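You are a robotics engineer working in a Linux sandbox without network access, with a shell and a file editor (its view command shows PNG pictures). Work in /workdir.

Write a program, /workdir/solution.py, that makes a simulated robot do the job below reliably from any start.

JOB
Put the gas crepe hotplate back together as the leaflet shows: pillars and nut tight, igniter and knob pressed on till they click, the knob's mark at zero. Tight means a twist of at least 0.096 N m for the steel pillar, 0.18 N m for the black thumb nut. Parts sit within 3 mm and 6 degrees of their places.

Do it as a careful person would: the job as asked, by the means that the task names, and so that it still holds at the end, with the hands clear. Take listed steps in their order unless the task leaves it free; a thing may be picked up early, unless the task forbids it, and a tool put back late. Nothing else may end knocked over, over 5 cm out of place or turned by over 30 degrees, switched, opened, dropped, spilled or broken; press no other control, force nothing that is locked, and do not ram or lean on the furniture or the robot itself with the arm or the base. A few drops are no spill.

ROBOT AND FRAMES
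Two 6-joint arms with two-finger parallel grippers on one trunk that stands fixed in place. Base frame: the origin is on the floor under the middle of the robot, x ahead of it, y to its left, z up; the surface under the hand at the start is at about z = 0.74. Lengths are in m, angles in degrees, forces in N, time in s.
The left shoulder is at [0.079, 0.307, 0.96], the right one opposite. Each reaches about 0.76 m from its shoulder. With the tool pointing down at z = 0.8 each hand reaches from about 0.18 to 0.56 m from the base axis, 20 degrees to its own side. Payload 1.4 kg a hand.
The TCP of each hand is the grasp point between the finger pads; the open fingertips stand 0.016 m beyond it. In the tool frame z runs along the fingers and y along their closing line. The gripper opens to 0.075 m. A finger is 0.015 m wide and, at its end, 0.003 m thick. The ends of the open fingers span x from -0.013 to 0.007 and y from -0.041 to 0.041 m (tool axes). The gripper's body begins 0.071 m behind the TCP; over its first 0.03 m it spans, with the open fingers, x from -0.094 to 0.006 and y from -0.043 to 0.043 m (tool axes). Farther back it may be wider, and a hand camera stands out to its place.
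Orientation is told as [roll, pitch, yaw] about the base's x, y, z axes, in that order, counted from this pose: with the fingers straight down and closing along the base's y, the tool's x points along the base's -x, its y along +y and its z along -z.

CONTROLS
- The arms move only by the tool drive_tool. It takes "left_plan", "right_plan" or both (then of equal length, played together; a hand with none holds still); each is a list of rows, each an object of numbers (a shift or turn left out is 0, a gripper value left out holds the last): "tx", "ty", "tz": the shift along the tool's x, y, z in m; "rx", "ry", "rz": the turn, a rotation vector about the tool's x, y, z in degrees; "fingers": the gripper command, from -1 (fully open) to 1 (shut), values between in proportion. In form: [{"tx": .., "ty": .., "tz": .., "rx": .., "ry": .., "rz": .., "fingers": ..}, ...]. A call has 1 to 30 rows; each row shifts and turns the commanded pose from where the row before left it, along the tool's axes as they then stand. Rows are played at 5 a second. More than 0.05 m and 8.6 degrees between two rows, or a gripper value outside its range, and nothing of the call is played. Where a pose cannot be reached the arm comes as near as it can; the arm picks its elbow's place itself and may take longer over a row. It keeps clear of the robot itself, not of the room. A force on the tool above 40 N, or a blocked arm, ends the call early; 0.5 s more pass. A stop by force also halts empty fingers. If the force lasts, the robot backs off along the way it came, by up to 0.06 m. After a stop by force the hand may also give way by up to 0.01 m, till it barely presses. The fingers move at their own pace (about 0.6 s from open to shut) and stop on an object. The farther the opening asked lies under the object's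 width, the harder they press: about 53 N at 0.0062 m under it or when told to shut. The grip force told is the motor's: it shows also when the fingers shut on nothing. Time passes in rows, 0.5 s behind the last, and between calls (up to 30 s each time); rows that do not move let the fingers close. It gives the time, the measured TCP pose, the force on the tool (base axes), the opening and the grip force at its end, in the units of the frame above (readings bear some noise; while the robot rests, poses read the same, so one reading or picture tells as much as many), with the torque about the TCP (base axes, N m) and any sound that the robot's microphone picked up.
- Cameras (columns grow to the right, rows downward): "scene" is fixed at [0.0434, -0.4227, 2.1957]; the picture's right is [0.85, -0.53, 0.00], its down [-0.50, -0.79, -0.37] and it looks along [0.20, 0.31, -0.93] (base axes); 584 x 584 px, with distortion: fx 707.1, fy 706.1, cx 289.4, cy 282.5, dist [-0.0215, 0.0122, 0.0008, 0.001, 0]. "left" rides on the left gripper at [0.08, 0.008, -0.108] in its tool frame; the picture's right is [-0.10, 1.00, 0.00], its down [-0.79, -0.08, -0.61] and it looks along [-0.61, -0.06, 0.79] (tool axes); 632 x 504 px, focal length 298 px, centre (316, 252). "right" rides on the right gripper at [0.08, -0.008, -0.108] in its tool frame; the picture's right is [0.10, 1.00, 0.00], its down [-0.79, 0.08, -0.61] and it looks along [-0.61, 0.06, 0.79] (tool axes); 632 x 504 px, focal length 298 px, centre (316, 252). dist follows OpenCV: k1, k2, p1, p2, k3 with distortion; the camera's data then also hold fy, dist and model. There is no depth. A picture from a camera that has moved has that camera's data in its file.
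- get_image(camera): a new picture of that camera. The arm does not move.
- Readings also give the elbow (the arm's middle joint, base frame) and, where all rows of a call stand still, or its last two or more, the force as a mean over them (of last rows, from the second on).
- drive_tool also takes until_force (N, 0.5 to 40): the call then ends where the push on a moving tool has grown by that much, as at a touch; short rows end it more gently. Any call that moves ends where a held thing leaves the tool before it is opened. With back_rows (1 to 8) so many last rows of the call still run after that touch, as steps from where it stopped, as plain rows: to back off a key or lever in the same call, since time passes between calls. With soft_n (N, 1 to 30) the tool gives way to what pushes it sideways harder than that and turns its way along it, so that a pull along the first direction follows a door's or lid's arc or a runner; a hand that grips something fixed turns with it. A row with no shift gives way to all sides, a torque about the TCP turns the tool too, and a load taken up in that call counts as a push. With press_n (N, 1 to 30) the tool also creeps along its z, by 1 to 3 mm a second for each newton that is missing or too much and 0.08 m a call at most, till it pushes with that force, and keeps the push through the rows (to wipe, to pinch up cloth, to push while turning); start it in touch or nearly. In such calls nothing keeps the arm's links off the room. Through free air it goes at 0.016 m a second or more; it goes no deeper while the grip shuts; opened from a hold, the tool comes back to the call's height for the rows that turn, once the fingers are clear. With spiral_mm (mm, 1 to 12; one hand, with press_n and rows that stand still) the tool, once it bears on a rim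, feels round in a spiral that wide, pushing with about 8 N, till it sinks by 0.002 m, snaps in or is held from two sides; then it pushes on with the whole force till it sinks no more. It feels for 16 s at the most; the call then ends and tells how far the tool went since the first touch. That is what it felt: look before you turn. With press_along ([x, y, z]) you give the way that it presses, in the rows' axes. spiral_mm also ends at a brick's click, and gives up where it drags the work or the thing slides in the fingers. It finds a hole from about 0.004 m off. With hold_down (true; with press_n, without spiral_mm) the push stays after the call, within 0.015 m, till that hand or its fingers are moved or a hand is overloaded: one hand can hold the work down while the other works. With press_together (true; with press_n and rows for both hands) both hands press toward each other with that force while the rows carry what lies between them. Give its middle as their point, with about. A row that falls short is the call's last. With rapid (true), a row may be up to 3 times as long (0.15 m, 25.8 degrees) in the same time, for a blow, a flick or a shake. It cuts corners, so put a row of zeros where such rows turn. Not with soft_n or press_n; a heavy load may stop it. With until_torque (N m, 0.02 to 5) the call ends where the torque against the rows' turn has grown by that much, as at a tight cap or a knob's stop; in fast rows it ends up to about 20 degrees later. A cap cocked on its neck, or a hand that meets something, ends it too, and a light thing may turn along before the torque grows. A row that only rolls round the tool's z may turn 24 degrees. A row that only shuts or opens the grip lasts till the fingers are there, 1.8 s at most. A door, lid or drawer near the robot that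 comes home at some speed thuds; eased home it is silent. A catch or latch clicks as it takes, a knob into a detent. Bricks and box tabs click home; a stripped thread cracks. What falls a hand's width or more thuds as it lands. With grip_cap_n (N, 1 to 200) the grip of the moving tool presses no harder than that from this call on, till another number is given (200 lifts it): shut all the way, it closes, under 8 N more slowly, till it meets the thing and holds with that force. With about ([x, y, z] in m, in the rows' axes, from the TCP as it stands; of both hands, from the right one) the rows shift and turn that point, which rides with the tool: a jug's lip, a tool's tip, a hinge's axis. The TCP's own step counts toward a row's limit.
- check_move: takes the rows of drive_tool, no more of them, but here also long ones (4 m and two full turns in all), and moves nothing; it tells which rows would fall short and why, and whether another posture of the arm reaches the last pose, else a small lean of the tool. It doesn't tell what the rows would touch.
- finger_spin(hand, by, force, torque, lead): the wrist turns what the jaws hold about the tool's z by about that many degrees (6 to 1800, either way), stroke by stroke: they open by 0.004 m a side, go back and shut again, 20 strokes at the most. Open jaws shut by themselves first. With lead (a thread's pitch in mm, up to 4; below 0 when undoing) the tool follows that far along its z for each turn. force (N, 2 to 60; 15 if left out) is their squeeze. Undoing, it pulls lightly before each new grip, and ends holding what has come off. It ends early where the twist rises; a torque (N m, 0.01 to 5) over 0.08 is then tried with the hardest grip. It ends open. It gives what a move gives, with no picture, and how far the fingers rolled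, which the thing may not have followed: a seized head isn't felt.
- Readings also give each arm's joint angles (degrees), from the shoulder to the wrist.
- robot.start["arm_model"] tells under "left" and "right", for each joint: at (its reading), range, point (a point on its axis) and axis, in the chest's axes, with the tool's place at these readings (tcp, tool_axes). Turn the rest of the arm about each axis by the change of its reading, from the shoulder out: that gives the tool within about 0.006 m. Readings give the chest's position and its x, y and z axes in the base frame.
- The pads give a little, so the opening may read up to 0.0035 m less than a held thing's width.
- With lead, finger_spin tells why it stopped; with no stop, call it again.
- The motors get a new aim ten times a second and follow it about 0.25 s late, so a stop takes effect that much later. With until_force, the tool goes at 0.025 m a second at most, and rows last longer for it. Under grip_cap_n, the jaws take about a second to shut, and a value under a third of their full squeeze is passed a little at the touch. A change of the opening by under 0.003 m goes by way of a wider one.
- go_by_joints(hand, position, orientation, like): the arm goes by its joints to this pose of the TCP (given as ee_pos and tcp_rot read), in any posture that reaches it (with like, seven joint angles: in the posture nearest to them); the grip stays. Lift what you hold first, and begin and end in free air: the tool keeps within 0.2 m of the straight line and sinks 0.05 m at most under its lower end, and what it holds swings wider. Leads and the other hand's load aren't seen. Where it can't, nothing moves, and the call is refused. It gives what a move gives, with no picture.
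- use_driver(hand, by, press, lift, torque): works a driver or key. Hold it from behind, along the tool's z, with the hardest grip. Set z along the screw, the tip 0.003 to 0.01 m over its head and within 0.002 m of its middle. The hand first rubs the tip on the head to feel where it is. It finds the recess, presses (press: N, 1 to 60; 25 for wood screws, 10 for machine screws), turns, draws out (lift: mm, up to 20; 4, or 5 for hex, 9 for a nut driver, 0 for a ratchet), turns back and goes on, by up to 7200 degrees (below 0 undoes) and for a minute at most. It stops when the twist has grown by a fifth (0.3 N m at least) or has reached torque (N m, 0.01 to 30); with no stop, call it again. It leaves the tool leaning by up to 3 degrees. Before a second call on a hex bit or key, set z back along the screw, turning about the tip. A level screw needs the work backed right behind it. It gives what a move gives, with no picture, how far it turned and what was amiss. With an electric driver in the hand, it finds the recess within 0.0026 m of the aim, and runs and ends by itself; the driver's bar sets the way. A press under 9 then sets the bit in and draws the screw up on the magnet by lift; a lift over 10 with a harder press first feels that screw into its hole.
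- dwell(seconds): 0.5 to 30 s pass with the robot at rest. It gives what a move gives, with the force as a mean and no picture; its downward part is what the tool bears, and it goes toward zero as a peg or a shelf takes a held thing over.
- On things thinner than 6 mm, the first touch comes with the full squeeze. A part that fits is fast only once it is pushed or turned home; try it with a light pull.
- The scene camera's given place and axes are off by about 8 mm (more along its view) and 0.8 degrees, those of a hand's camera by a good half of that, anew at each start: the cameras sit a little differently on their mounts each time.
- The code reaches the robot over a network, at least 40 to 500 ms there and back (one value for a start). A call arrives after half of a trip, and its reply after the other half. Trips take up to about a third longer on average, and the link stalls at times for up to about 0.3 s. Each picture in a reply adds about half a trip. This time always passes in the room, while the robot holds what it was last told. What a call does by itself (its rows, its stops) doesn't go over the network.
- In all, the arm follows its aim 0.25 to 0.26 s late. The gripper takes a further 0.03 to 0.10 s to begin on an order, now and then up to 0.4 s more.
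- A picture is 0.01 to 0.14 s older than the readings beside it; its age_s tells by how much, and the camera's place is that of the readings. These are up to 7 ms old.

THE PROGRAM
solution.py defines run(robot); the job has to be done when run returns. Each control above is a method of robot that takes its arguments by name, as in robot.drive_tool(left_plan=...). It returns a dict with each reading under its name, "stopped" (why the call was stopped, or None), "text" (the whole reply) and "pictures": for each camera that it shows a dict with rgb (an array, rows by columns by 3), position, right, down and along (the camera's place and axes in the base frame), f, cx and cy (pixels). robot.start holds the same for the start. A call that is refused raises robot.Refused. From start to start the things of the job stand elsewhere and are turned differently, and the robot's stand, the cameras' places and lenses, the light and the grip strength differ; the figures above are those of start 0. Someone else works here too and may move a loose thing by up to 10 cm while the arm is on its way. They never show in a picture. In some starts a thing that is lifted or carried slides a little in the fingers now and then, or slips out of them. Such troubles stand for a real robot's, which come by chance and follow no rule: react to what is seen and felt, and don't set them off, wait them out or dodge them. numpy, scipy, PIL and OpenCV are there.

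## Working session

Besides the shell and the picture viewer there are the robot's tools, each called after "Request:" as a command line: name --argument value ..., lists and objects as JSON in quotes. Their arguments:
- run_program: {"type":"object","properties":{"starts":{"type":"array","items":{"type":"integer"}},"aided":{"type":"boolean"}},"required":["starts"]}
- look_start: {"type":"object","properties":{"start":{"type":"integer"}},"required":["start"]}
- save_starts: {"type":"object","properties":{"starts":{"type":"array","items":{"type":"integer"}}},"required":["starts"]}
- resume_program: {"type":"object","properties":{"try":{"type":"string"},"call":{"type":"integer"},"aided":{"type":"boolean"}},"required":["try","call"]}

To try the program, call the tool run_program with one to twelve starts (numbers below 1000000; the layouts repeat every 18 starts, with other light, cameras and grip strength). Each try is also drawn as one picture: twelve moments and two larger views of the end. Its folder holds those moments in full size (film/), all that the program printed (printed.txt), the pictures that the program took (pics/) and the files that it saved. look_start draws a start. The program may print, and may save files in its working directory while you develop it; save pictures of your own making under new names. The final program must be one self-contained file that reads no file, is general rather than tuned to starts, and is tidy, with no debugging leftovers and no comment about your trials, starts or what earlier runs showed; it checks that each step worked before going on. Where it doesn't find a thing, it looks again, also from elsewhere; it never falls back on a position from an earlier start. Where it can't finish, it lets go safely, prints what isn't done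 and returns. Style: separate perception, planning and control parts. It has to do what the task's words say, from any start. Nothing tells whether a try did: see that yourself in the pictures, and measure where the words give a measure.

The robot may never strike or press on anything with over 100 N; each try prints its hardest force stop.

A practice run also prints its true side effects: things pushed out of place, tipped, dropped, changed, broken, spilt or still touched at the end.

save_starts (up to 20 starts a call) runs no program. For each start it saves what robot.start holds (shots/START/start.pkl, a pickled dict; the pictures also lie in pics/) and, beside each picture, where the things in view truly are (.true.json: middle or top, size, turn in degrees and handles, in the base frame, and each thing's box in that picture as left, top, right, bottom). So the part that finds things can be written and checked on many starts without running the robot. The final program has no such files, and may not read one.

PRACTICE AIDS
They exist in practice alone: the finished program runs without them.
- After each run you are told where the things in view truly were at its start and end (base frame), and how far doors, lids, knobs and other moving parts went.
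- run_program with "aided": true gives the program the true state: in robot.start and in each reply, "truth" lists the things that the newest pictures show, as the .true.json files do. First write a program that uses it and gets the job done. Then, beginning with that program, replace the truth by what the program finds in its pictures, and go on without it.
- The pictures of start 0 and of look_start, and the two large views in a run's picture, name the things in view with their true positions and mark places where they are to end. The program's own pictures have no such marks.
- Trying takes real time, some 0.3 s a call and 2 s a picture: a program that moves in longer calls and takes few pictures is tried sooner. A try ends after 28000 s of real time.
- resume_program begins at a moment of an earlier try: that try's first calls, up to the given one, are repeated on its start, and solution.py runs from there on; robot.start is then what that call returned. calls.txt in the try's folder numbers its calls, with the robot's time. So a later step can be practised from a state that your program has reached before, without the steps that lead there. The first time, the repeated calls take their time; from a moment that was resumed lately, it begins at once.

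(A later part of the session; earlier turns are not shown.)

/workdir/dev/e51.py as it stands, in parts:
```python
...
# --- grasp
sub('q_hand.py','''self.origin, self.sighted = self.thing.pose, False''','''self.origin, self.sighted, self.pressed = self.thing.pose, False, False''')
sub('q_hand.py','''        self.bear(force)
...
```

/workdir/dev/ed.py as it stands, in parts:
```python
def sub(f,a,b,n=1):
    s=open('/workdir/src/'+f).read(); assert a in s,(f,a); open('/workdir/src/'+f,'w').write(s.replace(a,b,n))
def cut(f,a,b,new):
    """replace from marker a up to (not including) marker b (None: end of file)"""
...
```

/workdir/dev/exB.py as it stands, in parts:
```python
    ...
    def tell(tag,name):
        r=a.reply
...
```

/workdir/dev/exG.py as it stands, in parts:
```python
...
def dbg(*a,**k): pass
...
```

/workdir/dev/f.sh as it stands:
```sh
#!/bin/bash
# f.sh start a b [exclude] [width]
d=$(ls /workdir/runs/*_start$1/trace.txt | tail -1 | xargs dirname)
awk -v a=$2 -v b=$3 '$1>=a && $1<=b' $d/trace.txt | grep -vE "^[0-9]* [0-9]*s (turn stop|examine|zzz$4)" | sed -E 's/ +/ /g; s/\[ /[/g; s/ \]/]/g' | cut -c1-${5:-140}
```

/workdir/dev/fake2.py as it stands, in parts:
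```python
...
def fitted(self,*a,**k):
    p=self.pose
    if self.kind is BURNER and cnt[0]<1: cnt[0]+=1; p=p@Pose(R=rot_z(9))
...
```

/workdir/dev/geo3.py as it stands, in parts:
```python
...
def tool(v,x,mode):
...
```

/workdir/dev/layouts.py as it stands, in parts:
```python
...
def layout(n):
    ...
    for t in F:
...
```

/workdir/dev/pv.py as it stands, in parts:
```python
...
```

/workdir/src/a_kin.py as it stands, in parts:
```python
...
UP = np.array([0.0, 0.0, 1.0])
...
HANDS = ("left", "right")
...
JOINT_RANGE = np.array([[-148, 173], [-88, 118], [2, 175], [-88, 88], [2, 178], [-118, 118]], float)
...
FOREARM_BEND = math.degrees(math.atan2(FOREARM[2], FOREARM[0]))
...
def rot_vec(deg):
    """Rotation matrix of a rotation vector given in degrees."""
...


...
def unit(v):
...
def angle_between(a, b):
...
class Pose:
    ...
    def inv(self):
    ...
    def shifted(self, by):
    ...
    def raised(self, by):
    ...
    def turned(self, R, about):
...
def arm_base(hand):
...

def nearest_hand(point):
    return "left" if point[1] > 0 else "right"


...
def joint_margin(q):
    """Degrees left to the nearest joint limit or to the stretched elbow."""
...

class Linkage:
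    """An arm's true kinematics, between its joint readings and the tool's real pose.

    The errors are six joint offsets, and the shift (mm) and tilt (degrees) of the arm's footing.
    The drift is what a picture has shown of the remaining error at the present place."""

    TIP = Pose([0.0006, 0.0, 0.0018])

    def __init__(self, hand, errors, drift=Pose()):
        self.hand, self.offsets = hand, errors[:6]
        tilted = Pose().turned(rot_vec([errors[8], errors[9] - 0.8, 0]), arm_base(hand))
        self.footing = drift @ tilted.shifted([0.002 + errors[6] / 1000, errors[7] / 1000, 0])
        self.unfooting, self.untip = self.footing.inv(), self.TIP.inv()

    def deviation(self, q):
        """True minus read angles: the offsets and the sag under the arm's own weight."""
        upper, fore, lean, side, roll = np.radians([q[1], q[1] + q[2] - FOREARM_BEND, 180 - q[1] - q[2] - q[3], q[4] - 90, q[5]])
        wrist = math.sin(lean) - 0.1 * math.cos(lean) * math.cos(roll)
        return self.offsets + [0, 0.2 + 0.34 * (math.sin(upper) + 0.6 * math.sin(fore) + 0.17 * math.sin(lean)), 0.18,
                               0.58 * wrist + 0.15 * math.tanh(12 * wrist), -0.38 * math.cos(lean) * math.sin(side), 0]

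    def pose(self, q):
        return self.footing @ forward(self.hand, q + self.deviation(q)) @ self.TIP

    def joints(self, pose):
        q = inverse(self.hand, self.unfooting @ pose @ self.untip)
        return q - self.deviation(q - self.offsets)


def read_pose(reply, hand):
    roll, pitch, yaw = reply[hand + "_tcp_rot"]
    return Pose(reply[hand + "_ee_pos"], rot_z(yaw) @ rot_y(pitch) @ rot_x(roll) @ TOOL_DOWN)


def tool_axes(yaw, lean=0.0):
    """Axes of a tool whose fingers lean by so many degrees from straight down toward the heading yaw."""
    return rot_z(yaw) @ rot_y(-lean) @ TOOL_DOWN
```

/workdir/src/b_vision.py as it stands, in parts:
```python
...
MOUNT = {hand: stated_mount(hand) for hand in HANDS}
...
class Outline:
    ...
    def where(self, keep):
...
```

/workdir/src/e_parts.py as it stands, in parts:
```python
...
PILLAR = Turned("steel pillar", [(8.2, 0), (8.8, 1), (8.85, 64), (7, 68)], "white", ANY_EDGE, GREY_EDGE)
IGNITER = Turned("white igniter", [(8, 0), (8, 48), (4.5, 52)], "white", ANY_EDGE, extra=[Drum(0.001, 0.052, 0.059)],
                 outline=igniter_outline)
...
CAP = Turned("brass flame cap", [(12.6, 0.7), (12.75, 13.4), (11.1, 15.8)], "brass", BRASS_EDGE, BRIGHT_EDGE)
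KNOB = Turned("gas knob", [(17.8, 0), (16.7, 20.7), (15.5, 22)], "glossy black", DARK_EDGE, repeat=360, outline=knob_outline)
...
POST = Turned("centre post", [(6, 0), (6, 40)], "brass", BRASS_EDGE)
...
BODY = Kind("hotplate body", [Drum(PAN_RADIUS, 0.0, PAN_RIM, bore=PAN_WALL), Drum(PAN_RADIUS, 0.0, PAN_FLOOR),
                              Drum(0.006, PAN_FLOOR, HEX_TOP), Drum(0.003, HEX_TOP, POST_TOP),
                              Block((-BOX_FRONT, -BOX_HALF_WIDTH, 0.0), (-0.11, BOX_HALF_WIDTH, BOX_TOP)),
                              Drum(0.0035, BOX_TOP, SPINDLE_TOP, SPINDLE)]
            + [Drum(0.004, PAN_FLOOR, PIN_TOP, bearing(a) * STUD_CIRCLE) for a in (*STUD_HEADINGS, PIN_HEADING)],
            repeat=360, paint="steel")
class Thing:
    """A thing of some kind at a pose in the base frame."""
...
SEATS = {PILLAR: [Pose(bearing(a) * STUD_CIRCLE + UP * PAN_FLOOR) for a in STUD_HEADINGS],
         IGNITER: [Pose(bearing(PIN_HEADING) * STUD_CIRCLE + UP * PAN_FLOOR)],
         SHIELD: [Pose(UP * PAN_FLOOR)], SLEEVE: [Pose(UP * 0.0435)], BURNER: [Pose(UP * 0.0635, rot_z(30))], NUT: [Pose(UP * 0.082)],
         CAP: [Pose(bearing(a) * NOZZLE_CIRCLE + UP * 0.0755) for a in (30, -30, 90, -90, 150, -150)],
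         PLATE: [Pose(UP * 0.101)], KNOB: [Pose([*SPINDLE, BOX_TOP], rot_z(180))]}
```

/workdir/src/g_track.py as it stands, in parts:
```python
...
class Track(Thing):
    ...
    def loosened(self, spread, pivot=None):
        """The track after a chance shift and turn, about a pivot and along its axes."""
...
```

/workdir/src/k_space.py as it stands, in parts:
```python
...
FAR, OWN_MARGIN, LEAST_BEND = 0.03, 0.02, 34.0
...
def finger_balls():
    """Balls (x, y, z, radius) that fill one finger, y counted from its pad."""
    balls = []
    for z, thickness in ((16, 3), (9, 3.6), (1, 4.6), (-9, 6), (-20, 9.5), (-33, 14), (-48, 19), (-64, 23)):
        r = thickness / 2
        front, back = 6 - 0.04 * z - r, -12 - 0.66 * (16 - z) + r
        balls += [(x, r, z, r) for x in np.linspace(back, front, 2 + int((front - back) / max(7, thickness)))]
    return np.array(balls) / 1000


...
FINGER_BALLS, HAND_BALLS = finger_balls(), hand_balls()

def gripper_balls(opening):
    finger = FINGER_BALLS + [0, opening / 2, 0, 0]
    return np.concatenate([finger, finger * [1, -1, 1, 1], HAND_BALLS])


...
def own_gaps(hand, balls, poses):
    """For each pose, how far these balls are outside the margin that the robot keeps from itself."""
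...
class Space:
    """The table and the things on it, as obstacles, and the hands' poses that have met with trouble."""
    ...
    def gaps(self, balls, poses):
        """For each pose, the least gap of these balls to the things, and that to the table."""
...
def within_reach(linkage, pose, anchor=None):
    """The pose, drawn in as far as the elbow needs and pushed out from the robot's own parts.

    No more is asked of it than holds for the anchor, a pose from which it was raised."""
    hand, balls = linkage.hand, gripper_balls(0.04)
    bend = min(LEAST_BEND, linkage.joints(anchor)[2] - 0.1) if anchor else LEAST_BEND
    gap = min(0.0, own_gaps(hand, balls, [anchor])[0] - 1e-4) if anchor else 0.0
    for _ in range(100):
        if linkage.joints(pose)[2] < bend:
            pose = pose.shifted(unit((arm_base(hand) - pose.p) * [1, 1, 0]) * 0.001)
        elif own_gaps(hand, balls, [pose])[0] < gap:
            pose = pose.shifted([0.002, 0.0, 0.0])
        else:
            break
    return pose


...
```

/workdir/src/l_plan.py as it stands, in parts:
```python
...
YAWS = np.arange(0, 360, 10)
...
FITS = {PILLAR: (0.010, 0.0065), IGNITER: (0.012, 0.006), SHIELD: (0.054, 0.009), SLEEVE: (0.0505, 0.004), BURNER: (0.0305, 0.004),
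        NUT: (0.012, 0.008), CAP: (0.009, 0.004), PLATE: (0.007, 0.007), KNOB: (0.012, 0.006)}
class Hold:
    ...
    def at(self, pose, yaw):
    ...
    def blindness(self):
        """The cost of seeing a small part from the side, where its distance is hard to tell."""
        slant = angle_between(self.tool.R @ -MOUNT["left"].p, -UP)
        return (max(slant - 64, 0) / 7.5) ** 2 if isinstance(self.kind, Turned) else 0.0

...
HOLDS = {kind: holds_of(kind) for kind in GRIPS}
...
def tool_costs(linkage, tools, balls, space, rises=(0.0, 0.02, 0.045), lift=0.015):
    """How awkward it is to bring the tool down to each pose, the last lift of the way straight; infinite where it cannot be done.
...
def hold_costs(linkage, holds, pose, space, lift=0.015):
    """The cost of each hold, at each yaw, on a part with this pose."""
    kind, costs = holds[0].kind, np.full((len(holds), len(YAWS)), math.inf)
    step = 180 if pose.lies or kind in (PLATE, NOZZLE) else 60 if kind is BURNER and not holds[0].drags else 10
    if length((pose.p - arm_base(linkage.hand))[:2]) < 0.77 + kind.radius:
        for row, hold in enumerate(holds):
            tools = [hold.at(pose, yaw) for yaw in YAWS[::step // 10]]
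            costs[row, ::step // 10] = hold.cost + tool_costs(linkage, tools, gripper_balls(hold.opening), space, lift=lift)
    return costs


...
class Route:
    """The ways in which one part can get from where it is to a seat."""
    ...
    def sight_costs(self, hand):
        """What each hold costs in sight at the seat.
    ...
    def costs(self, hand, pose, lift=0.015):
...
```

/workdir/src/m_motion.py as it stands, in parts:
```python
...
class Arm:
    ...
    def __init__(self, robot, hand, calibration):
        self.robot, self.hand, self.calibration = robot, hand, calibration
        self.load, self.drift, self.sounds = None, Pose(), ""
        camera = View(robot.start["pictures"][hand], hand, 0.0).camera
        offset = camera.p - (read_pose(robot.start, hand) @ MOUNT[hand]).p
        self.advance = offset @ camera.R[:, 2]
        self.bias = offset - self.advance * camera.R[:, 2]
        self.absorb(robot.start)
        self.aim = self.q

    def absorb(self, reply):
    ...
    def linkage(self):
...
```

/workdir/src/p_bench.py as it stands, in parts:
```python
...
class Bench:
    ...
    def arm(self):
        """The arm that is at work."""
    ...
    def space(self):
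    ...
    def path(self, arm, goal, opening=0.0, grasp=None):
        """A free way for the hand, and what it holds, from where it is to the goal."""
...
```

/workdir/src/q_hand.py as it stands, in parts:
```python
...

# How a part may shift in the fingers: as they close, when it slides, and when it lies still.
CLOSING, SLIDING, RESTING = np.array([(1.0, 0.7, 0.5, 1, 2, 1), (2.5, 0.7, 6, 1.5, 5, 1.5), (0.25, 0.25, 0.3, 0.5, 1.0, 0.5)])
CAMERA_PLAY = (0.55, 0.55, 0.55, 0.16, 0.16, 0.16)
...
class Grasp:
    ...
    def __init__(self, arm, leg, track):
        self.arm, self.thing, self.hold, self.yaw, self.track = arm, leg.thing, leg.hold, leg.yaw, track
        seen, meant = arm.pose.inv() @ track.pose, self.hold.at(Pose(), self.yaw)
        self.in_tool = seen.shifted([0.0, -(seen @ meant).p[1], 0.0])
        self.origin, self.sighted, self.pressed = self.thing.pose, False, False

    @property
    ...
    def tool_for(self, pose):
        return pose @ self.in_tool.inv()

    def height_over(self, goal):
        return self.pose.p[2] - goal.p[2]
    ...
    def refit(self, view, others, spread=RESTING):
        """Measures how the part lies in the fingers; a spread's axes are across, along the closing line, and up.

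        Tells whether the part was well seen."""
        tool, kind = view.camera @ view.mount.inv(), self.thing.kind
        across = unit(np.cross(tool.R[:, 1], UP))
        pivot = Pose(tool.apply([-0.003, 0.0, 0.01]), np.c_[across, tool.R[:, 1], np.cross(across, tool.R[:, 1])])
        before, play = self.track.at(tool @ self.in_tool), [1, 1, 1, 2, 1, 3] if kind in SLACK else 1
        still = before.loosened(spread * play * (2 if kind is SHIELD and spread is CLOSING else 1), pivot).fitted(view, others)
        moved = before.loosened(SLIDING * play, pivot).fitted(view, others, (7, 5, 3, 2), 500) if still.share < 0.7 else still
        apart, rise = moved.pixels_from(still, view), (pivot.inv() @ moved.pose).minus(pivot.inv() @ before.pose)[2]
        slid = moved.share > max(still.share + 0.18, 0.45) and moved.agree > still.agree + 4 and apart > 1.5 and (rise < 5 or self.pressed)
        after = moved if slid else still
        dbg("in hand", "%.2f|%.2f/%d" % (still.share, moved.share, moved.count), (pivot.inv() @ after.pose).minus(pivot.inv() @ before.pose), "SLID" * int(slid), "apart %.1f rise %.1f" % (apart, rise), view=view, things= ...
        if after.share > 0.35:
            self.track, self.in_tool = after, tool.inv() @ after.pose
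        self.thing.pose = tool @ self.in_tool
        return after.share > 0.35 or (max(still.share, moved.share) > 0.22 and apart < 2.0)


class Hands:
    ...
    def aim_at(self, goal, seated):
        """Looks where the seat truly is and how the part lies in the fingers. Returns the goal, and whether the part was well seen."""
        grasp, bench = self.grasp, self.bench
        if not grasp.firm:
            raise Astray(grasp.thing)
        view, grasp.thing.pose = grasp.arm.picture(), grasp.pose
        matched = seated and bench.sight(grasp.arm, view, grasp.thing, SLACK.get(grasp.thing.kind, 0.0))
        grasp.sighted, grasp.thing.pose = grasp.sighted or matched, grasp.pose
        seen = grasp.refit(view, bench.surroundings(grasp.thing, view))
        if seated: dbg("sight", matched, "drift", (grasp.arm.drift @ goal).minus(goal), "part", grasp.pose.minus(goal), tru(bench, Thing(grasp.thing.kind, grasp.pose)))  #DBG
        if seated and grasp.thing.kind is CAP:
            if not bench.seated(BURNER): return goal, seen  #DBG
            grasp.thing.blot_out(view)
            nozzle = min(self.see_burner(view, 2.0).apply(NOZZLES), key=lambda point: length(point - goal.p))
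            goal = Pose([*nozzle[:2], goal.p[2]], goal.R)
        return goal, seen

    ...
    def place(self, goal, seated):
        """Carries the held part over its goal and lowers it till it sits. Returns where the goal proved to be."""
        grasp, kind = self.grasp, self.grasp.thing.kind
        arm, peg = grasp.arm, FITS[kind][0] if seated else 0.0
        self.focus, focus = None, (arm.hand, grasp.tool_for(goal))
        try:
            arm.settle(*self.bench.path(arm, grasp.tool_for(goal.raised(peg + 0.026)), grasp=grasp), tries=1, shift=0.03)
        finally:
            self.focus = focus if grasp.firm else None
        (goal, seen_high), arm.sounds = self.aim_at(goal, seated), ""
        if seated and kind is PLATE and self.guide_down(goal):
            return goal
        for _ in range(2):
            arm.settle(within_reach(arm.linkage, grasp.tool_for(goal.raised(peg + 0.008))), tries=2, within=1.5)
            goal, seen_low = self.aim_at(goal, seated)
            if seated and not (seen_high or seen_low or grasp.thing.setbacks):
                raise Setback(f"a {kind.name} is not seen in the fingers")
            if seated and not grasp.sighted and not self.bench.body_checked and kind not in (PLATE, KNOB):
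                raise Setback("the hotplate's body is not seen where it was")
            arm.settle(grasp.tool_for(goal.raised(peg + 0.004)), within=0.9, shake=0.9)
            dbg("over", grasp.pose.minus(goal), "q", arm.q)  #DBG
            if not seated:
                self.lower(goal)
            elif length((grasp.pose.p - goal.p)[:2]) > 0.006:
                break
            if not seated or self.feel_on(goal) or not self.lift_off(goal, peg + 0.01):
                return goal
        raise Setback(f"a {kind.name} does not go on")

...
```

View /workdir/view/a.png

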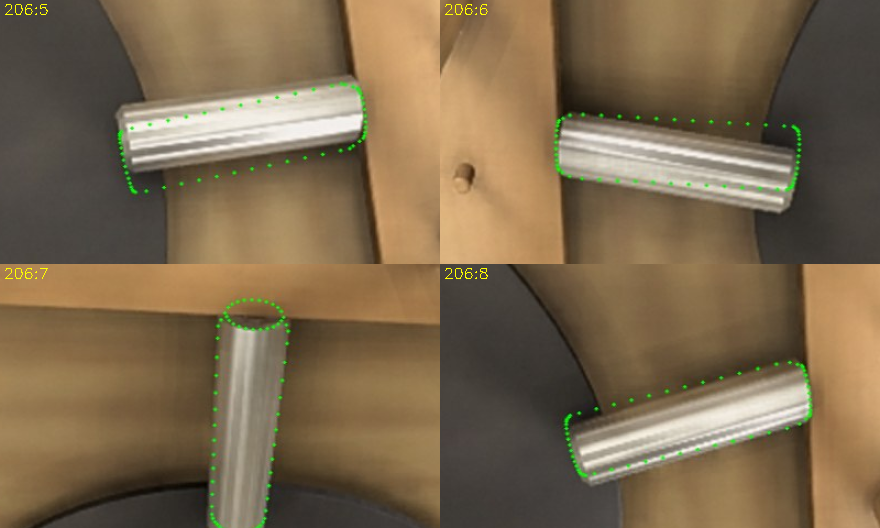

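```bash
cd /workdir/dev; ./f.sh 206 179 202 '' 150; python3 pv.py 3 1.7 206:16,17,18,19,20,21:230,130,400,330
```

```text
179 433s check True 0.67/53 [0. 0.9 -3.7 -0.1 -0. -0.] tru [0.5 1.5 -3.7] T0 Y-127 z40 #15
179 433s == steel pillar left True cost 4.8 lean 53/40 [493.7 328.2 755.2] 
181 440s watch 0.70/58 [7.1 -3. 3.6 -0.1 -1.7 -2.] tru [4.2 -0.5 0.1] T78 Y-69 z-4 #16
183 444s watch 0.64/55 [-1.4 0.1 1.6 0. -0.4 0.] tru [2.9 -0.4 1.4] T78 Y-69 z-4 #17
185 451s down [-0.6 0.5 -0.4 -0.1 0. 0.1] q [-9.8 32.2 149.4 -57.8 74.5 -9.5] 
186 451s centre 0.07/4 [0.1 -0. -0. 0. 0. -0.] #18
187 453s grip 16.6 37.7 
188 453s in hand 0.13|0.57/4 [0.1 -0. -0.4 0. 0.4 -0.] apart 5.1 rise 2.9 #19
189 456s lifted [-5. -1.4 -5.8 -0.2 1.3 -0.1] [2.2, 0.5, -3.6] 
192 464s in hand 0.33|0.58/24 [2.6 -0.2 -4.4 -0.4 -4.7 -0.1] SLID apart 6.8 rise -4.4 #20
192 464s sight True drift [1.7 1. -0.7 0.1 -0.2 -0.2] part [-1.3 6.2 22.3 6.2 0.1 -0.1] tru [0.2 0.3 -8.9] T172 Y-69 z70 
194 468s in hand 0.59|0.71/35 [-0.1 -0.1 -0.7 -0.1 -0.1 -0.] apart 9.4 rise 2.3 #21
194 468s sight True drift [1.2 0.1 -0.7 0.1 -0.1 -0.3] part [0.7 -1.1 17.9 0. -0.1 -0.1] tru [0.2 -1.4 -10.1] T178 Y-69 z68 
195 471s over [-0.2 0.9 12.9 0.2 -0. -0.] q [3. 55.6 70.1 49. 41.5 95.1] 
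196 473s lower 3.9 [1.1 0.1 7.3 -0.1 -0.3 0.2] 
197 475s lower -1.7 [1.5 -1.3 2.3 -0.3 -0.4 0.1] 
198 477s bear [0.6 0.6 1.8 0.3 -0.2 -0.1] 
201 483s strokes left 420.0 255.0 19.999999999999993 
```

View /workdir/view/a.png

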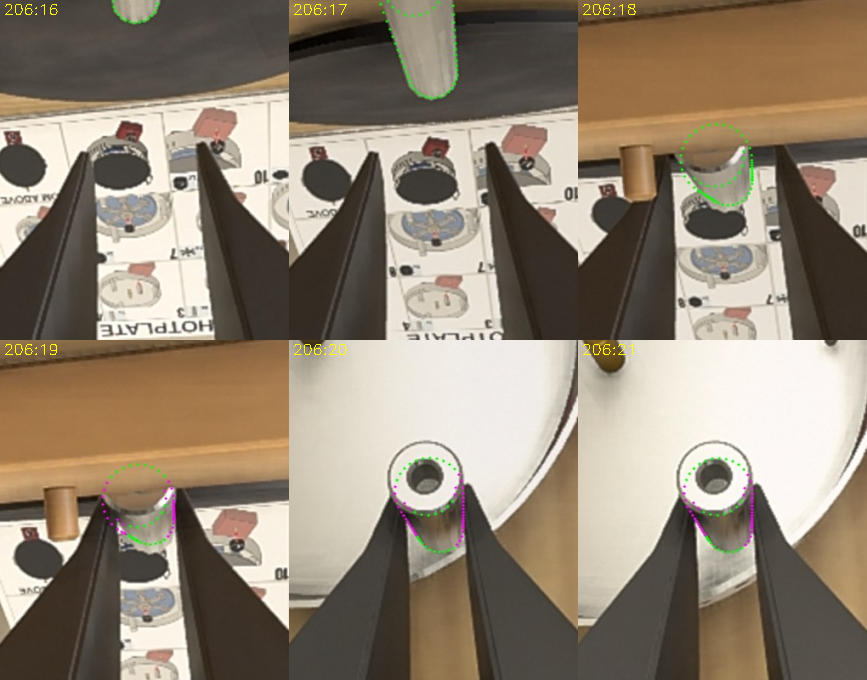

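```bash
cd /workdir/dev; cat p14.py; cat layouts.py | head -30; grep -n "DECK_CORNERS" ../src/*.py | head -2; sed -n 231,236p ../src/e_parts.py; sed -n 175,205p ../src/e_parts.py
```

```text
from layouts import *
import time
L={h:Linkage(h,np.zeros(10)) for h in HANDS}
def lean(T): return round(angle_between(T.R[:,2],-UP))
only=[k for k in SEATS if k.name.split()[-1][:3] in sys.argv[1].split(',')] or list(SEATS)
for n in map(int,sys.argv[2:]):
    b,F,d=layout(n); t0=time.time(); o=[]
    border=d[3] if len(d)>3 else np.float32(b.apply([[-.25,-.6,0],[.4,-.6,0],[.4,.6,0],[-.25,.6,0]])[:,None,:2])
    for kind,seats in SEATS.items():
        todo=[t for t in F if t.kind is kind]
        for seat in seats:
            if not todo: o.append('MISSING'); continue
            th=min(todo,key=lambda t:(t.pose.tilt>45,length(t.middle-b.p))); todo.remove(th); S=b@seat; txt=kind.name.split()[-1][:3]+':'
            if kind is KNOB: th.pose=th.pose@Pose(R=rot_z(n*100))
            if th.pose.tilt>45:
                bo=[t for t in F if t.kind is BOARD][0]
                th.pose=min((th,th.reversed()),key=lambda t:bo.distance(t.pose.p)).pose; txt+='L'
                th.pose=Pose(th.pose.p,turn_onto(th.pose.R[:,2],th.pose.R[:,2]*[1,1,0])@th.pose.R) if th.middle[2]-b.p[2]<.0122 else th.pose
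                th.pose=th.pose.raised(max(0,b.p[2]+kind.radius-th.middle[2]))
            if kind in only:
              for k in range(4):
                sp=Space(b.p[2],F+[Thing(BODY,b)]); g=Route(L,th,S,sp,border).first_leg()
                if g is None: txt+='NONE'; break
                txt+='%s%s%d/%d'%(g.hand[0],'D'*g.hold.drags,lean(g.hold.at(th.pose,g.yaw)),lean(g.hold.at(g.goal,g.yaw)))+'(%.1f)'%g.cost+('' if g.final else '>'); th.pose=g.goal
                if g.final: break
            th.pose=S
            if kind not in only: continue
            if kind in(PILLAR,NUT):
                st=[plan_stroke(L[h],kind,S,sp.without(th)) for h in HANDS]; txt+='['+','.join('%d@%d'%(x[2]-x[3],lean(x[1].tool)) if x else '-' for x in st)+']'
            o.append(txt)
    print(n,' '.join(o),'%.0fs'%(time.time()-t0),flush=True)
from common import *
import pickle,glob
from lay import things as shot_things
KN={k.name:k for k in set(INVENTORY)}
def layout(n):
    f=[g for g in sorted(glob.glob('/workdir/runs/01[56]_start*/found.pkl')) if int(g.split('start')[1].split('/')[0])%18==n][0]
    d=pickle.load(open(f,'rb')); F=[Thing(KN[t[0]],Pose(t[1],t[2])) for t in d[2]]
    for t in F:
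        if t.pose.tilt<45: t.pose=Pose([*t.pose.p[:2],d[0][2]+(BOARD_TOP if t.pose.p[2]-d[0][2]>.007 else 0)],rot_z(t.pose.yaw))
    return Pose(d[0],d[1]),F,d
if __name__=='__main__':
    for n in (1,4,6,10,11,17):
        b,F,d=layout(n); T=shot_things(n); tb=[t for t in T if t['name']=='hotplate body'][0]
        Rt=rot_z(tb['yaw']+90); G=b@Pose(np.r_[tb['centre'][:2],.74]+Rt@[.0185,0,0],Rt).inv()
        print(n,' '.join('%s %.2f[%.0f]'%(f.kind.name.split()[-1][:3],t[3],1000*min([length(G.apply(u['centre'])-f.middle) for u in T if u['name']==f.kind.name],default=-.001)) for f,t in zip(F,d[2])))
../src/c_shapes.py:15:DECK_CORNERS = ((-0.1, -0.45, 0.80), (0.158, 0.45, 0.86))
../src/c_shapes.py:16:DECK_GRID = np.array(list(itertools.product(*map(np.linspace, *DECK_CORNERS, (14, 46, 2)))))
SEATS = {PILLAR: [Pose(bearing(a) * STUD_CIRCLE + UP * PAN_FLOOR) for a in STUD_HEADINGS],
         IGNITER: [Pose(bearing(PIN_HEADING) * STUD_CIRCLE + UP * PAN_FLOOR)],
         SHIELD: [Pose(UP * PAN_FLOOR)], SLEEVE: [Pose(UP * 0.0435)], BURNER: [Pose(UP * 0.0635, rot_z(30))], NUT: [Pose(UP * 0.082)],
         CAP: [Pose(bearing(a) * NOZZLE_CIRCLE + UP * 0.0755) for a in (30, -30, 90, -90, 150, -150)],
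         PLATE: [Pose(UP * 0.101)], KNOB: [Pose([*SPINDLE, BOX_TOP], rot_z(180))]}
SLEEVE = Turned("copper sleeve", [(12, 0), (12.4, 1), (12.4, 19), (11.5, 20)], "copper", RED_EDGE)
NUT = Turned("black thumb nut", [(10.3, 0), (13.4, 5.8), (13.5, 16)], "glossy black", DARK_EDGE)
CAP = Turned("brass flame cap", [(12.6, 0.7), (12.75, 13.4), (11.1, 15.8)], "brass", BRASS_EDGE, BRIGHT_EDGE)
KNOB = Turned("gas knob", [(17.8, 0), (16.7, 20.7), (15.5, 22)], "glossy black", DARK_EDGE, repeat=360, outline=knob_outline)
TWO_ENDED = (NUT, CAP, KNOB)
POST = Turned("centre post", [(6, 0), (6, 40)], "brass", BRASS_EDGE)
NOZZLE = Turned("nozzle", [(12, 0), (12, 12)], "grey", HUE_EDGE)
SHIELD = Kind("blue drip shield", [Drum(0.08, 0.0, 0.018, bore=0.078), Drum(0.078, 0.0, 0.002)],
              paint="blue", level=0.001, outline=shield_outline)
BURNER = Kind("star burner", [Drum(HUB_RADIUS, 0.0, HUB_TOP)]
              + [Block((-0.05, -0.0058, 0.001), (0.05, 0.0058, 0.0098), rot_z(yaw)) for yaw in (0, 60, 120)]
              + [Drum(0.012, 0.0, BOSS_TOP, n) for n in NOZZLES] + [Drum(0.0057, 0.0, SPIGOT_TOP, n) for n in NOZZLES],
              repeat=60, paint="grey", level=0.008, outline=burner_outline)
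PLATE = Kind("baking plate", [Drum(PLATE_RADIUS, 0.0, PLATE_TOP)]
             + [Block((-0.025, 0.112, 0.0), (0.025, 0.126, 0.044), rot_z(yaw)) for yaw in (0, 180)],
             repeat=180, paint="black", level=0.006, outline=plate_outline)
BOARD = Kind("peg board", [Block((-0.028, -0.1, 0.0), (0.028, 0.1, BOARD_TOP)), Block((-0.004, -0.08, 0.0), (0.004, 0.08, 0.021))],
             repeat=180, paint="beech", level=0.011, outline=board_outline)
LEAFLET = Kind("leaflet", [Block((0.0, -0.21, 0.0), (0.012, 0.21, 0.3), rot_y(29))],
               repeat=360, paint="grey", level=0.003, outline=leaflet_outline)
BODY = Kind("hotplate body", [Drum(PAN_RADIUS, 0.0, PAN_RIM, bore=PAN_WALL), Drum(PAN_RADIUS, 0.0, PAN_FLOOR),
                              Drum(0.006, PAN_FLOOR, HEX_TOP), Drum(0.003, HEX_TOP, POST_TOP),
                              Block((-BOX_FRONT, -BOX_HALF_WIDTH, 0.0), (-0.11, BOX_HALF_WIDTH, BOX_TOP)),
                              Drum(0.0035, BOX_TOP, SPINDLE_TOP, SPINDLE)]
            + [Drum(0.004, PAN_FLOOR, PIN_TOP, bearing(a) * STUD_CIRCLE) for a in (*STUD_HEADINGS, PIN_HEADING)],
            repeat=360, paint="steel")


class Thing:
    """A thing of some kind at a pose in the base frame."""
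```

```bash
cd /workdir/dev; rm -rf /tmp/src_bak_1440; cp -r ../src /tmp/src_bak_1440; (python3 p14.py all 0 1 2 3 4 5 6 7 8 > /tmp/p14_old_a.txt 2>&1 &) ; (sleep 1; python3 p14.py all 9 10 11 12 13 14 15 16 17 > /tmp/p14_old_b.txt 2>&1 &); sleep 6; grep -n "clamped\|joint_margin" ../src/*.py *.py | grep -v "^[egkpqstrdz][0-9]" | cut -c1-170; cat ed.py
```

```text
../src/a_kin.py:167:def clamped(q):
../src/a_kin.py:171:def joint_margin(q):
../src/k_space.py:123:    a, b = clamped(linkage.joints(first)), clamped(linkage.joints(last))
../src/k_space.py:137:    middle = linkage.pose(clamped((linkage.joints(first) + linkage.joints(last)) / 2))
../src/k_space.py:175:        if joint_margin(q) > 5 and q[2] > LEAST_BEND and pose.p[2] > space.table + floor:
../src/l_plan.py:91:    margins = np.array([joint_margin(linkage.joints(tool)) if lean < 72 else 0 for tool, lean in zip(tools, leans)])
../src/l_plan.py:96:        margins = np.minimum(margins[good], [joint_margin(q) for q in lifted])
../src/m_motion.py:68:        for goal in map(clamped, joints):
exF.py:11:            if joint_margin(q)<3 or joint_margin(qt)<1: continue
exlib.py:8:    return P if joint_margin(q)>4 else None
def sub(f,a,b,n=1):
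    s=open('/workdir/src/'+f).read(); assert a in s,(f,a); open('/workdir/src/'+f,'w').write(s.replace(a,b,n))
def cut(f,a,b,new):
    """replace from marker a up to (not including) marker b (None: end of file)"""
    s=open('/workdir/src/'+f).read(); i=s.index(a); j=len(s) if b is None else s.index(b,i+1); open('/workdir/src/'+f,'w').write(s[:i]+new+s[j:])
```

```bash
cd /workdir/dev; cat > /tmp/e1.py <<'E'
import sys; sys.path.insert(0,'/workdir/dev')
from ed import *
# A: the wrist's stop
cut('a_kin.py','def clamped(q):','class Linkage:','')
sub('a_kin.py','''        return q - self.deviation(q - self.offsets)
''','''        return q - self.deviation(q - self.offsets)

    def limits(self, q):
        """The least and the greatest readings. The wrist's offset brings its stop nearer, the more so the straighter the elbow is."""
        early = max(self.offsets[3], 0.0) * np.interp(q[2], (30, 48, 80), (2.8, 1.9, 0.7))
        return JOINT_RANGE[:, 0], JOINT_RANGE[:, 1] - [0, 0, 0, early, 0, 0]

    def clamped(self, q):
        low, high = self.limits(q)
        return np.clip(q, low + 0.8, high - 0.8)

    def margin(self, q):
        """Degrees left to the nearest joint limit or to the stretched elbow."""
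        low, high = self.limits(q)
        return float(min((q - low).min(), (high - q).min(), (q[2] - FOREARM_BEND - 8) / 2))
''')
sub('a_kin.py','''def nearest_hand(point):''','''def outward(hand, point):
    """The level direction from an arm's base to a point."""
    return unit((point - arm_base(hand)) * [1, 1, 0])


def leaned_out(hand, pose, deg):
    """The pose, turned about its origin so that what is above it comes nearer to the arm's base."""
    return pose.turned(rot_vec(np.cross(outward(hand, pose.p), UP) * deg), pose.p)


def nearest_hand(point):''')
sub('k_space.py','clamped(linkage.joints(first)), clamped(linkage.joints(last))','linkage.clamped(linkage.joints(first)), linkage.clamped(linkage.joints(last))')
sub('k_space.py','linkage.pose(clamped(','linkage.pose(linkage.clamped(')
sub('k_space.py','joint_margin(q) > 5','linkage.margin(q) > 5')
sub('l_plan.py','joint_margin(linkage','linkage.margin(linkage')
sub('l_plan.py','joint_margin(q)','linkage.margin(q)')
sub('m_motion.py','map(clamped, joints)','map(self.linkage.clamped, joints)')
sub('k_space.py','"""The pose, drawn in as far as the elbow needs and pushed out from the robot\'s own parts.','"""The pose, leaned as far as the wrist needs, drawn in as far as the elbow needs and pushed out from the robot\'s own parts.')
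sub('k_space.py','''    for _ in range(100):
        if linkage.joints(pose)[2] < bend:
            pose = pose.shifted(unit((arm_base(hand) - pose.p) * [1, 1, 0]) * 0.001)
''','''    for _ in range(150):
        q = linkage.joints(pose)
        if q[3] > linkage.limits(q)[1][3] - 0.8:
            pose = leaned_out(hand, pose, 0.25)
        elif q[2] < bend:
            pose = pose.shifted(outward(hand, pose.p) * -0.001)
''')
sub('m_motion.py','''                self.aim = self.q
                raise''','''                ends = JOINT_RANGE[range(6), np.argmin(np.abs(JOINT_RANGE.T - self.q), 0)]
                self.aim = np.where([f"joint {k + 1} at its end" in str(short) and abs(ends[k] - self.q[k]) < 15 for k in range(6)], ends, self.q)
                raise''')
# B: tall parts ride up, but do not tip, as the fingers close
sub('q_hand.py','''        moved = before.loosened(SLIDING * play, pivot).fitted(''','''        slide = RIDING if spread is CLOSING and kind in (PILLAR, IGNITER) else SLIDING
        moved = before.loosened(slide * play, pivot).fitted(''')
sub('q_hand.py','''# How a part may shift in the fingers: as they close, when it slides, and when it lies still.
CLOSING, SLIDING, RESTING = np.array([(1.0, 0.7, 0.5, 1, 2, 1), (2.5, 0.7, 6, 1.5, 5, 1.5), (0.25, 0.25, 0.3, 0.5, 1.0, 0.5)])''','''# How a part may shift in the fingers: as they close, when a tall one rides up in them, when it slides, and when it lies still.
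CLOSING, RIDING, SLIDING, RESTING = np.array([(1.0, 0.7, 0.5, 1, 2, 1), (1.2, 0.7, 3.5, 1, 1.5, 1), (2.5, 0.7, 6, 1.5, 5, 1.5),
                                              (0.25, 0.25, 0.3, 0.5, 1.0, 0.5)])''')
# C: spare the elbow
sub('q_hand.py','''        self.origin, self.sighted, self.pressed = self.thing.pose, False, False
''','''        self.origin, self.sighted, self.pressed, self.slant = self.thing.pose, False, False, 0.0
''')
sub('q_hand.py','''        return pose @ self.in_tool.inv()

''','''        return leaned_out(self.arm.hand, pose, self.slant) @ self.in_tool.inv()

    def spare_elbow(self, pose):
        """Lets the part lean a little if the arm would else be all but stretched when it has this pose."""
        for self.slant in np.linspace(0.0, min(3.5, 0.07 / self.thing.kind.radius), 8):
            if self.arm.linkage.joints(self.tool_for(pose))[2] > LEAST_BEND - 3:
                break

''')
sub('q_hand.py','''        if seated and grasp.thing.kind is CAP:
            if not bench''','''        grasp.spare_elbow(goal.raised(FITS[grasp.thing.kind][0]))
        if grasp.slant: dbg("slant", grasp.slant)  #DBG
        if seated and grasp.thing.kind is CAP:
            if not bench''')
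sub('q_hand.py','''        self.focus, focus = None, (arm.hand, grasp.tool_for(goal))
''','''        grasp.spare_elbow(goal.raised(peg))
        self.focus, focus = None, (arm.hand, grasp.tool_for(goal))
''')
# E: the fingers' true width, and what they would pinch as they close
sub('k_space.py','-12 - 0.66 * (16 - z) + r','-12.5 - 0.93 * (16 - z) + r')
sub('k_space.py','''def gripper_balls(opening):
    finger = FINGER_BALLS + [0, opening / 2, 0, 0]
    return np.concatenate([finger, finger * [1, -1, 1, 1], HAND_BALLS])''','''def gripper_balls(opening, shut=None):
    """Balls that fill a hand, and the room that the broad parts of its fingers take once they are shut to a width."""
    finger = FINGER_BALLS + [0, opening / 2, 0, 0]
    if shut is not None:
        finger = np.r_[finger, FINGER_BALLS[FINGER_BALLS[:, 2] < 0] + [0, shut / 2, 0, 0]]
    return np.concatenate([finger, finger * [1, -1, 1, 1], HAND_BALLS])''')
sub('l_plan.py','''            costs[row, ::step // 10] = hold.cost + tool_costs(linkage, tools, gripper_balls(hold.opening), space, lift=lift)''','''            balls = gripper_balls(hold.opening, None if hold.drags or kind is POST else hold.width)
            costs[row, ::step // 10] = hold.cost + tool_costs(linkage, tools, balls, space, lift=lift)''')
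# D: axial blindness
sub('l_plan.py','''        """The cost of seeing a small part from the side, where its distance is hard to tell."""
        slant = angle_between(self.tool.R @ -MOUNT["left"].p, -UP)
        return (max(slant - 64, 0) / 7.5) ** 2 if isinstance(self.kind, Turned) else 0.0''','''        """The cost of seeing a small part from the side, where its distance is hard to tell, or a tall one end on."""
        slant = angle_between(self.tool.R @ -MOUNT["left"].p, -UP)
        end_on = max(18 - slant, 0) * (self.kind in (PILLAR, IGNITER))
        return (max(slant - 64, end_on) / 7.5) ** 2 if isinstance(self.kind, Turned) else 0.0''')
E
python3 /tmp/e1.py; cat > z43.py <<'E'
from layouts import *
np.set_printoptions(precision=1,suppress=True,linewidth=220)
L={h:Linkage(h,np.zeros(10)) for h in HANDS}
for n in map(int,sys.argv[1:]):
    b,F,d=layout(n)
    for kind,seats in SEATS.items():
        for t,seat in zip([t for t in F if t.kind is kind],seats):
            if kind is not KNOB: t.pose=b@seat
    th=[t for t in F if t.kind is KNOB][0]; S=b@SEATS[KNOB][0]
    r=Route(L,th,S,Space(b.p[2],F+[Thing(BODY,b)]),d[3]); print(n,S.p*1000)
    for h in HANDS:
        c=r.places[h]; sc=r.sight_costs(h)
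        for k in np.argsort(c.ravel())[:3]:
            row,col=np.unravel_index(k,c.shape); T=HOLDS[KNOB][row].at(S,YAWS[col])
            print('  ',h,row,YAWS[col],'cost %.1f sight %.1f'%(c[row,col],sc[row,col]),(S.inv()@T@MOUNT[h]).p*1000,L[h].joints(T))
    if n==5:
      for h in HANDS:
        print(h)
        for row in (1,3,4,5,7,9):
            hold=HOLDS[KNOB][row]; balls=gripper_balls(hold.opening); o=[]
            for yaw in range(0,360,30):
                T=hold.at(S,yaw); o.append('%d:m%d g%d o%d'%((S.inv()@T@MOUNT[h]).p[0]*1000,L[h].margin(L[h].joints(T)),r.space.gaps(balls,[T])[0][0]*1000,own_gaps(h,balls,[T])[0]*1000))
            print(row,' | '.join(o))
E
python3 z43.py 5
```

```text
Traceback (most recent call last):
  File "/workdir/dev/z43.py", line 10, in <module>
    r=Route(L,th,S,Space(b.p[2],F+[Thing(BODY,b)]),d[3]); print(n,S.p*1000)
                                                   ~^^^
IndexError: tuple index out of range
```

```bash
cd /workdir/dev; sed -i 's/,d\[3\]); print/,None); print/' z43.py; python3 z43.py 5; cat /tmp/p14_old_?.txt
```

```text
5 [250.8 135.  781.1]
   left 0 0 cost inf sight 2.4 [  6.3   7.8 159.9] [  73.8    9.4  163.7   -7.   125.4 -111.8]
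   left 0 10 cost inf sight 2.6 [  4.8   8.8 159.9] [ 75.4  13.9 155.6   5.3 127.2 -97.6]
   left 0 20 cost inf sight 2.8 [  3.2   9.5 159.9] [ 75.5  18.7 147.4  16.8 127.3 -84.9]
   right 5 0 cost 36.0 sight 34.1 [-101.1   -7.8  115.7] [  67.8   52.9   65.7   64.5   79.8 -111.1]
   right 5 350 cost 36.3 sight 34.0 [-100.9    9.8  115.7] [  67.8   52.8   65.9   62.7   79.4 -100.9]
   right 5 340 cost 36.6 sight 32.6 [-97.6  27.2 115.7] [ 67.9  52.7  66.   60.8  79.2 -90.7]
left
1 -15:m1 g4 o-52 | -17:m33 g4 o-52 | -14:m41 g4 o-38 | -7:m27 g-9 o5 | 0:m19 g-21 o36 | 9:m18 g-21 o48 | 15:m24 g-21 o59 | 17:m36 g-21 o49 | 14:m40 g-21 o39 | 7:m15 g-9 o9 | 0:m-28 g4 o-34 | -9:m-45 g4 o-52
3 -62:m-9 g4 o-22 | -57:m23 g4 o-28 | -37:m43 g-1 o-16 | -7:m45 g-10 o8 | 24:m41 g-13 o26 | 49:m41 g-13 o43 | 62:m43 g-12 o42 | 57:m47 g-13 o42 | 37:m34 g-13 o28 | 7:m2 g-10 o12 | -24:m-34 g-1 o-15 | -49:m-48 g4 o-27
4 -82:m-15 g5 o-10 | -75:m17 g5 o-16 | -48:m40 g-7 o-5 | -7:m45 g-9 o15 | 34:m47 g-9 o20 | 67:m48 g-9 o25 | 82:m46 g-9 o24 | 75:m42 g-9 o24 | 48:m27 g-9 o21 | 7:m-3 g-9 o16 | -34:m-37 g-7 o-2 | -67:m-50 g5 o-16
5 -100:m-21 g4 o6 | -91:m9 g-2 o0 | -57:m38 g-10 o6 | -7:m38 g-10 o16 | 43:m38 g-9 o13 | 83:m38 g-9 o7 | 100:m38 g-9 o7 | 91:m38 g-9 o7 | 57:m20 g-9 o13 | 7:m-10 g-10 o15 | -43:m-40 g-10 o7 | -83:m-52 g-2 o0
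7 -128:m-32 g-5 o39 | -114:m-6 g-13 o27 | -70:m25 g-13 o24 | -7:m26 g-8 o12 | 57:m19 g-8 o-18 | 107:m18 g-4 o-32 | 128:m23 g5 o-32 | 114:m33 g-4 o-32 | 70:m4 g-8 o-23 | 7:m-23 g-8 o9 | -57:m-46 g-13 o24 | -107:m-55 g-13 o27
9 -141:m-40 g-14 o60 | -126:m-19 g-14 o46 | -77:m11 g-13 o36 | -7:m20 g-8 o9 | 63:m6 g-2 o-25 | 118:m3 g5 o-57 | 141:m14 g5 o-57 | 126:m25 g5 o-57 | 77:m-9 g-2 o-31 | 7:m-32 g-8 o6 | -63:m-50 g-13 o36 | -118:m-57 g-14 o45
right
1 -14:m19 g4 o-52 | -9:m-16 g4 o-52 | 0:m-52 g4 o-38 | 7:m-36 g-9 o5 | 14:m0 g-21 o36 | 16:m22 g-21 o48 | 14:m-11 g-21 o59 | 9:m-18 g-21 o49 | 0:m-21 g-21 o39 | -7:m-20 g-9 o9 | -14:m-15 g4 o-34 | -16:m7 g4 o-52
3 -62:m14 g4 o-22 | -49:m-18 g4 o-28 | -24:m-52 g-1 o-16 | 7:m-36 g-10 o8 | 37:m-3 g-13 o26 | 57:m23 g-13 o43 | 62:m11 g-12 o42 | 49:m-5 g-13 o42 | 24:m-6 g-13 o28 | -7:m-6 g-10 o12 | -37:m0 g-1 o-15 | -57:m17 g4 o-27
4 -82:m10 g5 o-10 | -67:m-20 g5 o-16 | -34:m-53 g-7 o-5 | 7:m-37 g-9 o15 | 48:m-5 g-9 o20 | 75:m23 g-9 o25 | 82:m17 g-9 o24 | 67:m12 g-9 o24 | 34:m8 g-9 o21 | -7:m10 g-9 o16 | -48:m14 g-7 o-2 | -75:m20 g5 o-16
5 -101:m6 g4 o6 | -83:m-23 g-2 o0 | -43:m-54 g-10 o6 | 7:m-39 g-10 o16 | 57:m-9 g-9 o13 | 91:m21 g-9 o7 | 101:m22 g-9 o7 | 83:m22 g-9 o7 | 43:m22 g-9 o13 | -7:m22 g-10 o15 | -57:m22 g-10 o7 | -91:m22 g-2 o0
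7 -128:m-3 g-5 o39 | -107:m-31 g-13 o27 | -57:m-56 g-13 o24 | 7:m-44 g-8 o12 | 71:m-18 g-8 o-18 | 115:m12 g-4 o-32 | 128:m28 g5 o-32 | 107:m36 g-4 o-32 | 57:m39 g-8 o-23 | -7:m38 g-8 o9 | -71:m33 g-13 o24 | -115:m23 g-13 o27
9 -141:m-22 g-14 o60 | -118:m-38 g-14 o46 | -64:m-57 g-13 o36 | 7:m-48 g-8 o9 | 77:m-28 g-2 o-25 | 126:m0 g5 o-57 | 141:m31 g5 o-57 | 118:m43 g5 o-57 | 64:m48 g-2 o-31 | -7:m46 g-8 o6 | -77:m38 g-13 o36 | -126:m23 g-14 o45
0 pil:l10/10(0.3)[140@20,100@37] pil:l0/0(0.0)[200@0,115@30] pil:Ll30/60(6.2)>l0/0(0.0)[200@0,200@0] ign:l10/10(1.1) shi:r8/8(1.1) sle:r44/44(5.9)>l0/0(0.3) bur:r20/20(0.7) nut:r10/10(0.3)[200@0,145@20] cap:l10/10(0.5) cap:l10/10(0.2) cap:l0/0(0.0) cap:r0/0(0.0) cap:r10/10(0.2) cap:r0/0(0.0) pla:l18/18(0.9) kno:l0/0(12.3)>l30/30(9.8) 23s
1 pil:l0/0(0.0)[200@10,50@50] pil:l0/0(0.0)[200@0,75@50] pil:l0/0(0.0)[200@0,200@10] ign:l10/10(1.1) shi:l8/8(1.1) sle:r37/37(4.1) bur:r37/37(2.3) nut:l50/50(6.7)>l0/0(0.1)[200@0,70@37] cap:l0/0(0.0) cap:l20/20(1.0) cap:l0/0(0.0) cap:l0/0(0.0) cap:l20/20(1.5) cap:l10/10(0.2) pla:l27/27(1.5) kno:l38/38(7.6) 9s
2 pil:l70/70(49.0)[-,-] pil:l30/30(2.1)[95@37,40@50] pil:l20/20(5.6)>r30/30(2.4)[50@50,85@37] ign:l30/30(3.5) shi:r45/45(4.4) sle:r50/50(13.9) bur:r50/50(4.3) nut:r50/50(13.3)[50@50,55@54] cap:l54/54(20.8) cap:NONE cap:l44/44(8.0) cap:r44/44(8.2) cap:r0/0(6.3)>l37/37(3.8) cap:r37/37(3.9) pla:l46/46(5.1) kno:l20/20(1.4) 9s
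9 pil:r30/30(3.4)[85@44,85@37] pil:l0/0(0.0)[200@0,135@20] pil:Ll13/70(11.2)>r0/0(0.0)[110@30,200@0] ign:l0/0(1.1) shi:r8/8(1.1) sle:r0/0(0.5) bur:r20/20(0.7) nut:r37/37(4.1)[125@30,160@20] cap:r30/30(1.6) cap:r20/20(0.8) cap:l0/0(0.1) cap:r0/0(0.0) cap:r0/0(0.0) cap:r0/0(0.0) pla:l18/18(0.9) kno:l0/0(3.8)>l20/20(1.3) 14s
10 pil:l30/30(1.8)[85@37,55@44] pil:l0/0(0.0)[200@0,95@37] pil:l10/10(0.2)[150@20,200@10] ign:l0/0(1.1) shi:r8/8(1.1) sle:r37/37(4.1) bur:r30/30(1.5) nut:r30/30(1.6)[160@20,115@37] cap:r37/37(4.0) cap:l30/30(1.6) cap:r0/0(2.5)>l0/0(0.0) cap:r10/10(0.3) cap:r44/44(5.7)>l0/0(0.0) cap:r10/10(0.3) pla:l18/18(0.9) kno:r20/20(1.3) 13s
11 pil:l20/20(0.7)[130@30,75@37] pil:l0/0(0.0)[200@0,100@30] pil:l0/0(0.0)[200@0,200@0] ign:l10/10(1.1) shi:r8/8(1.1) sle:l10/10(1.1) bur:r20/20(0.8) nut:r44/44(5.9)>l0/0(0.1)[200@0,130@30] cap:l30/30(1.6) cap:l20/20(0.7) cap:l10/10(0.2) cap:r0/0(0.0) cap:r10/10(0.2) cap:r10/10(0.2) pla:l18/18(0.9) kno:l20/20(5.7)>l20/20(2.6) 12s
```

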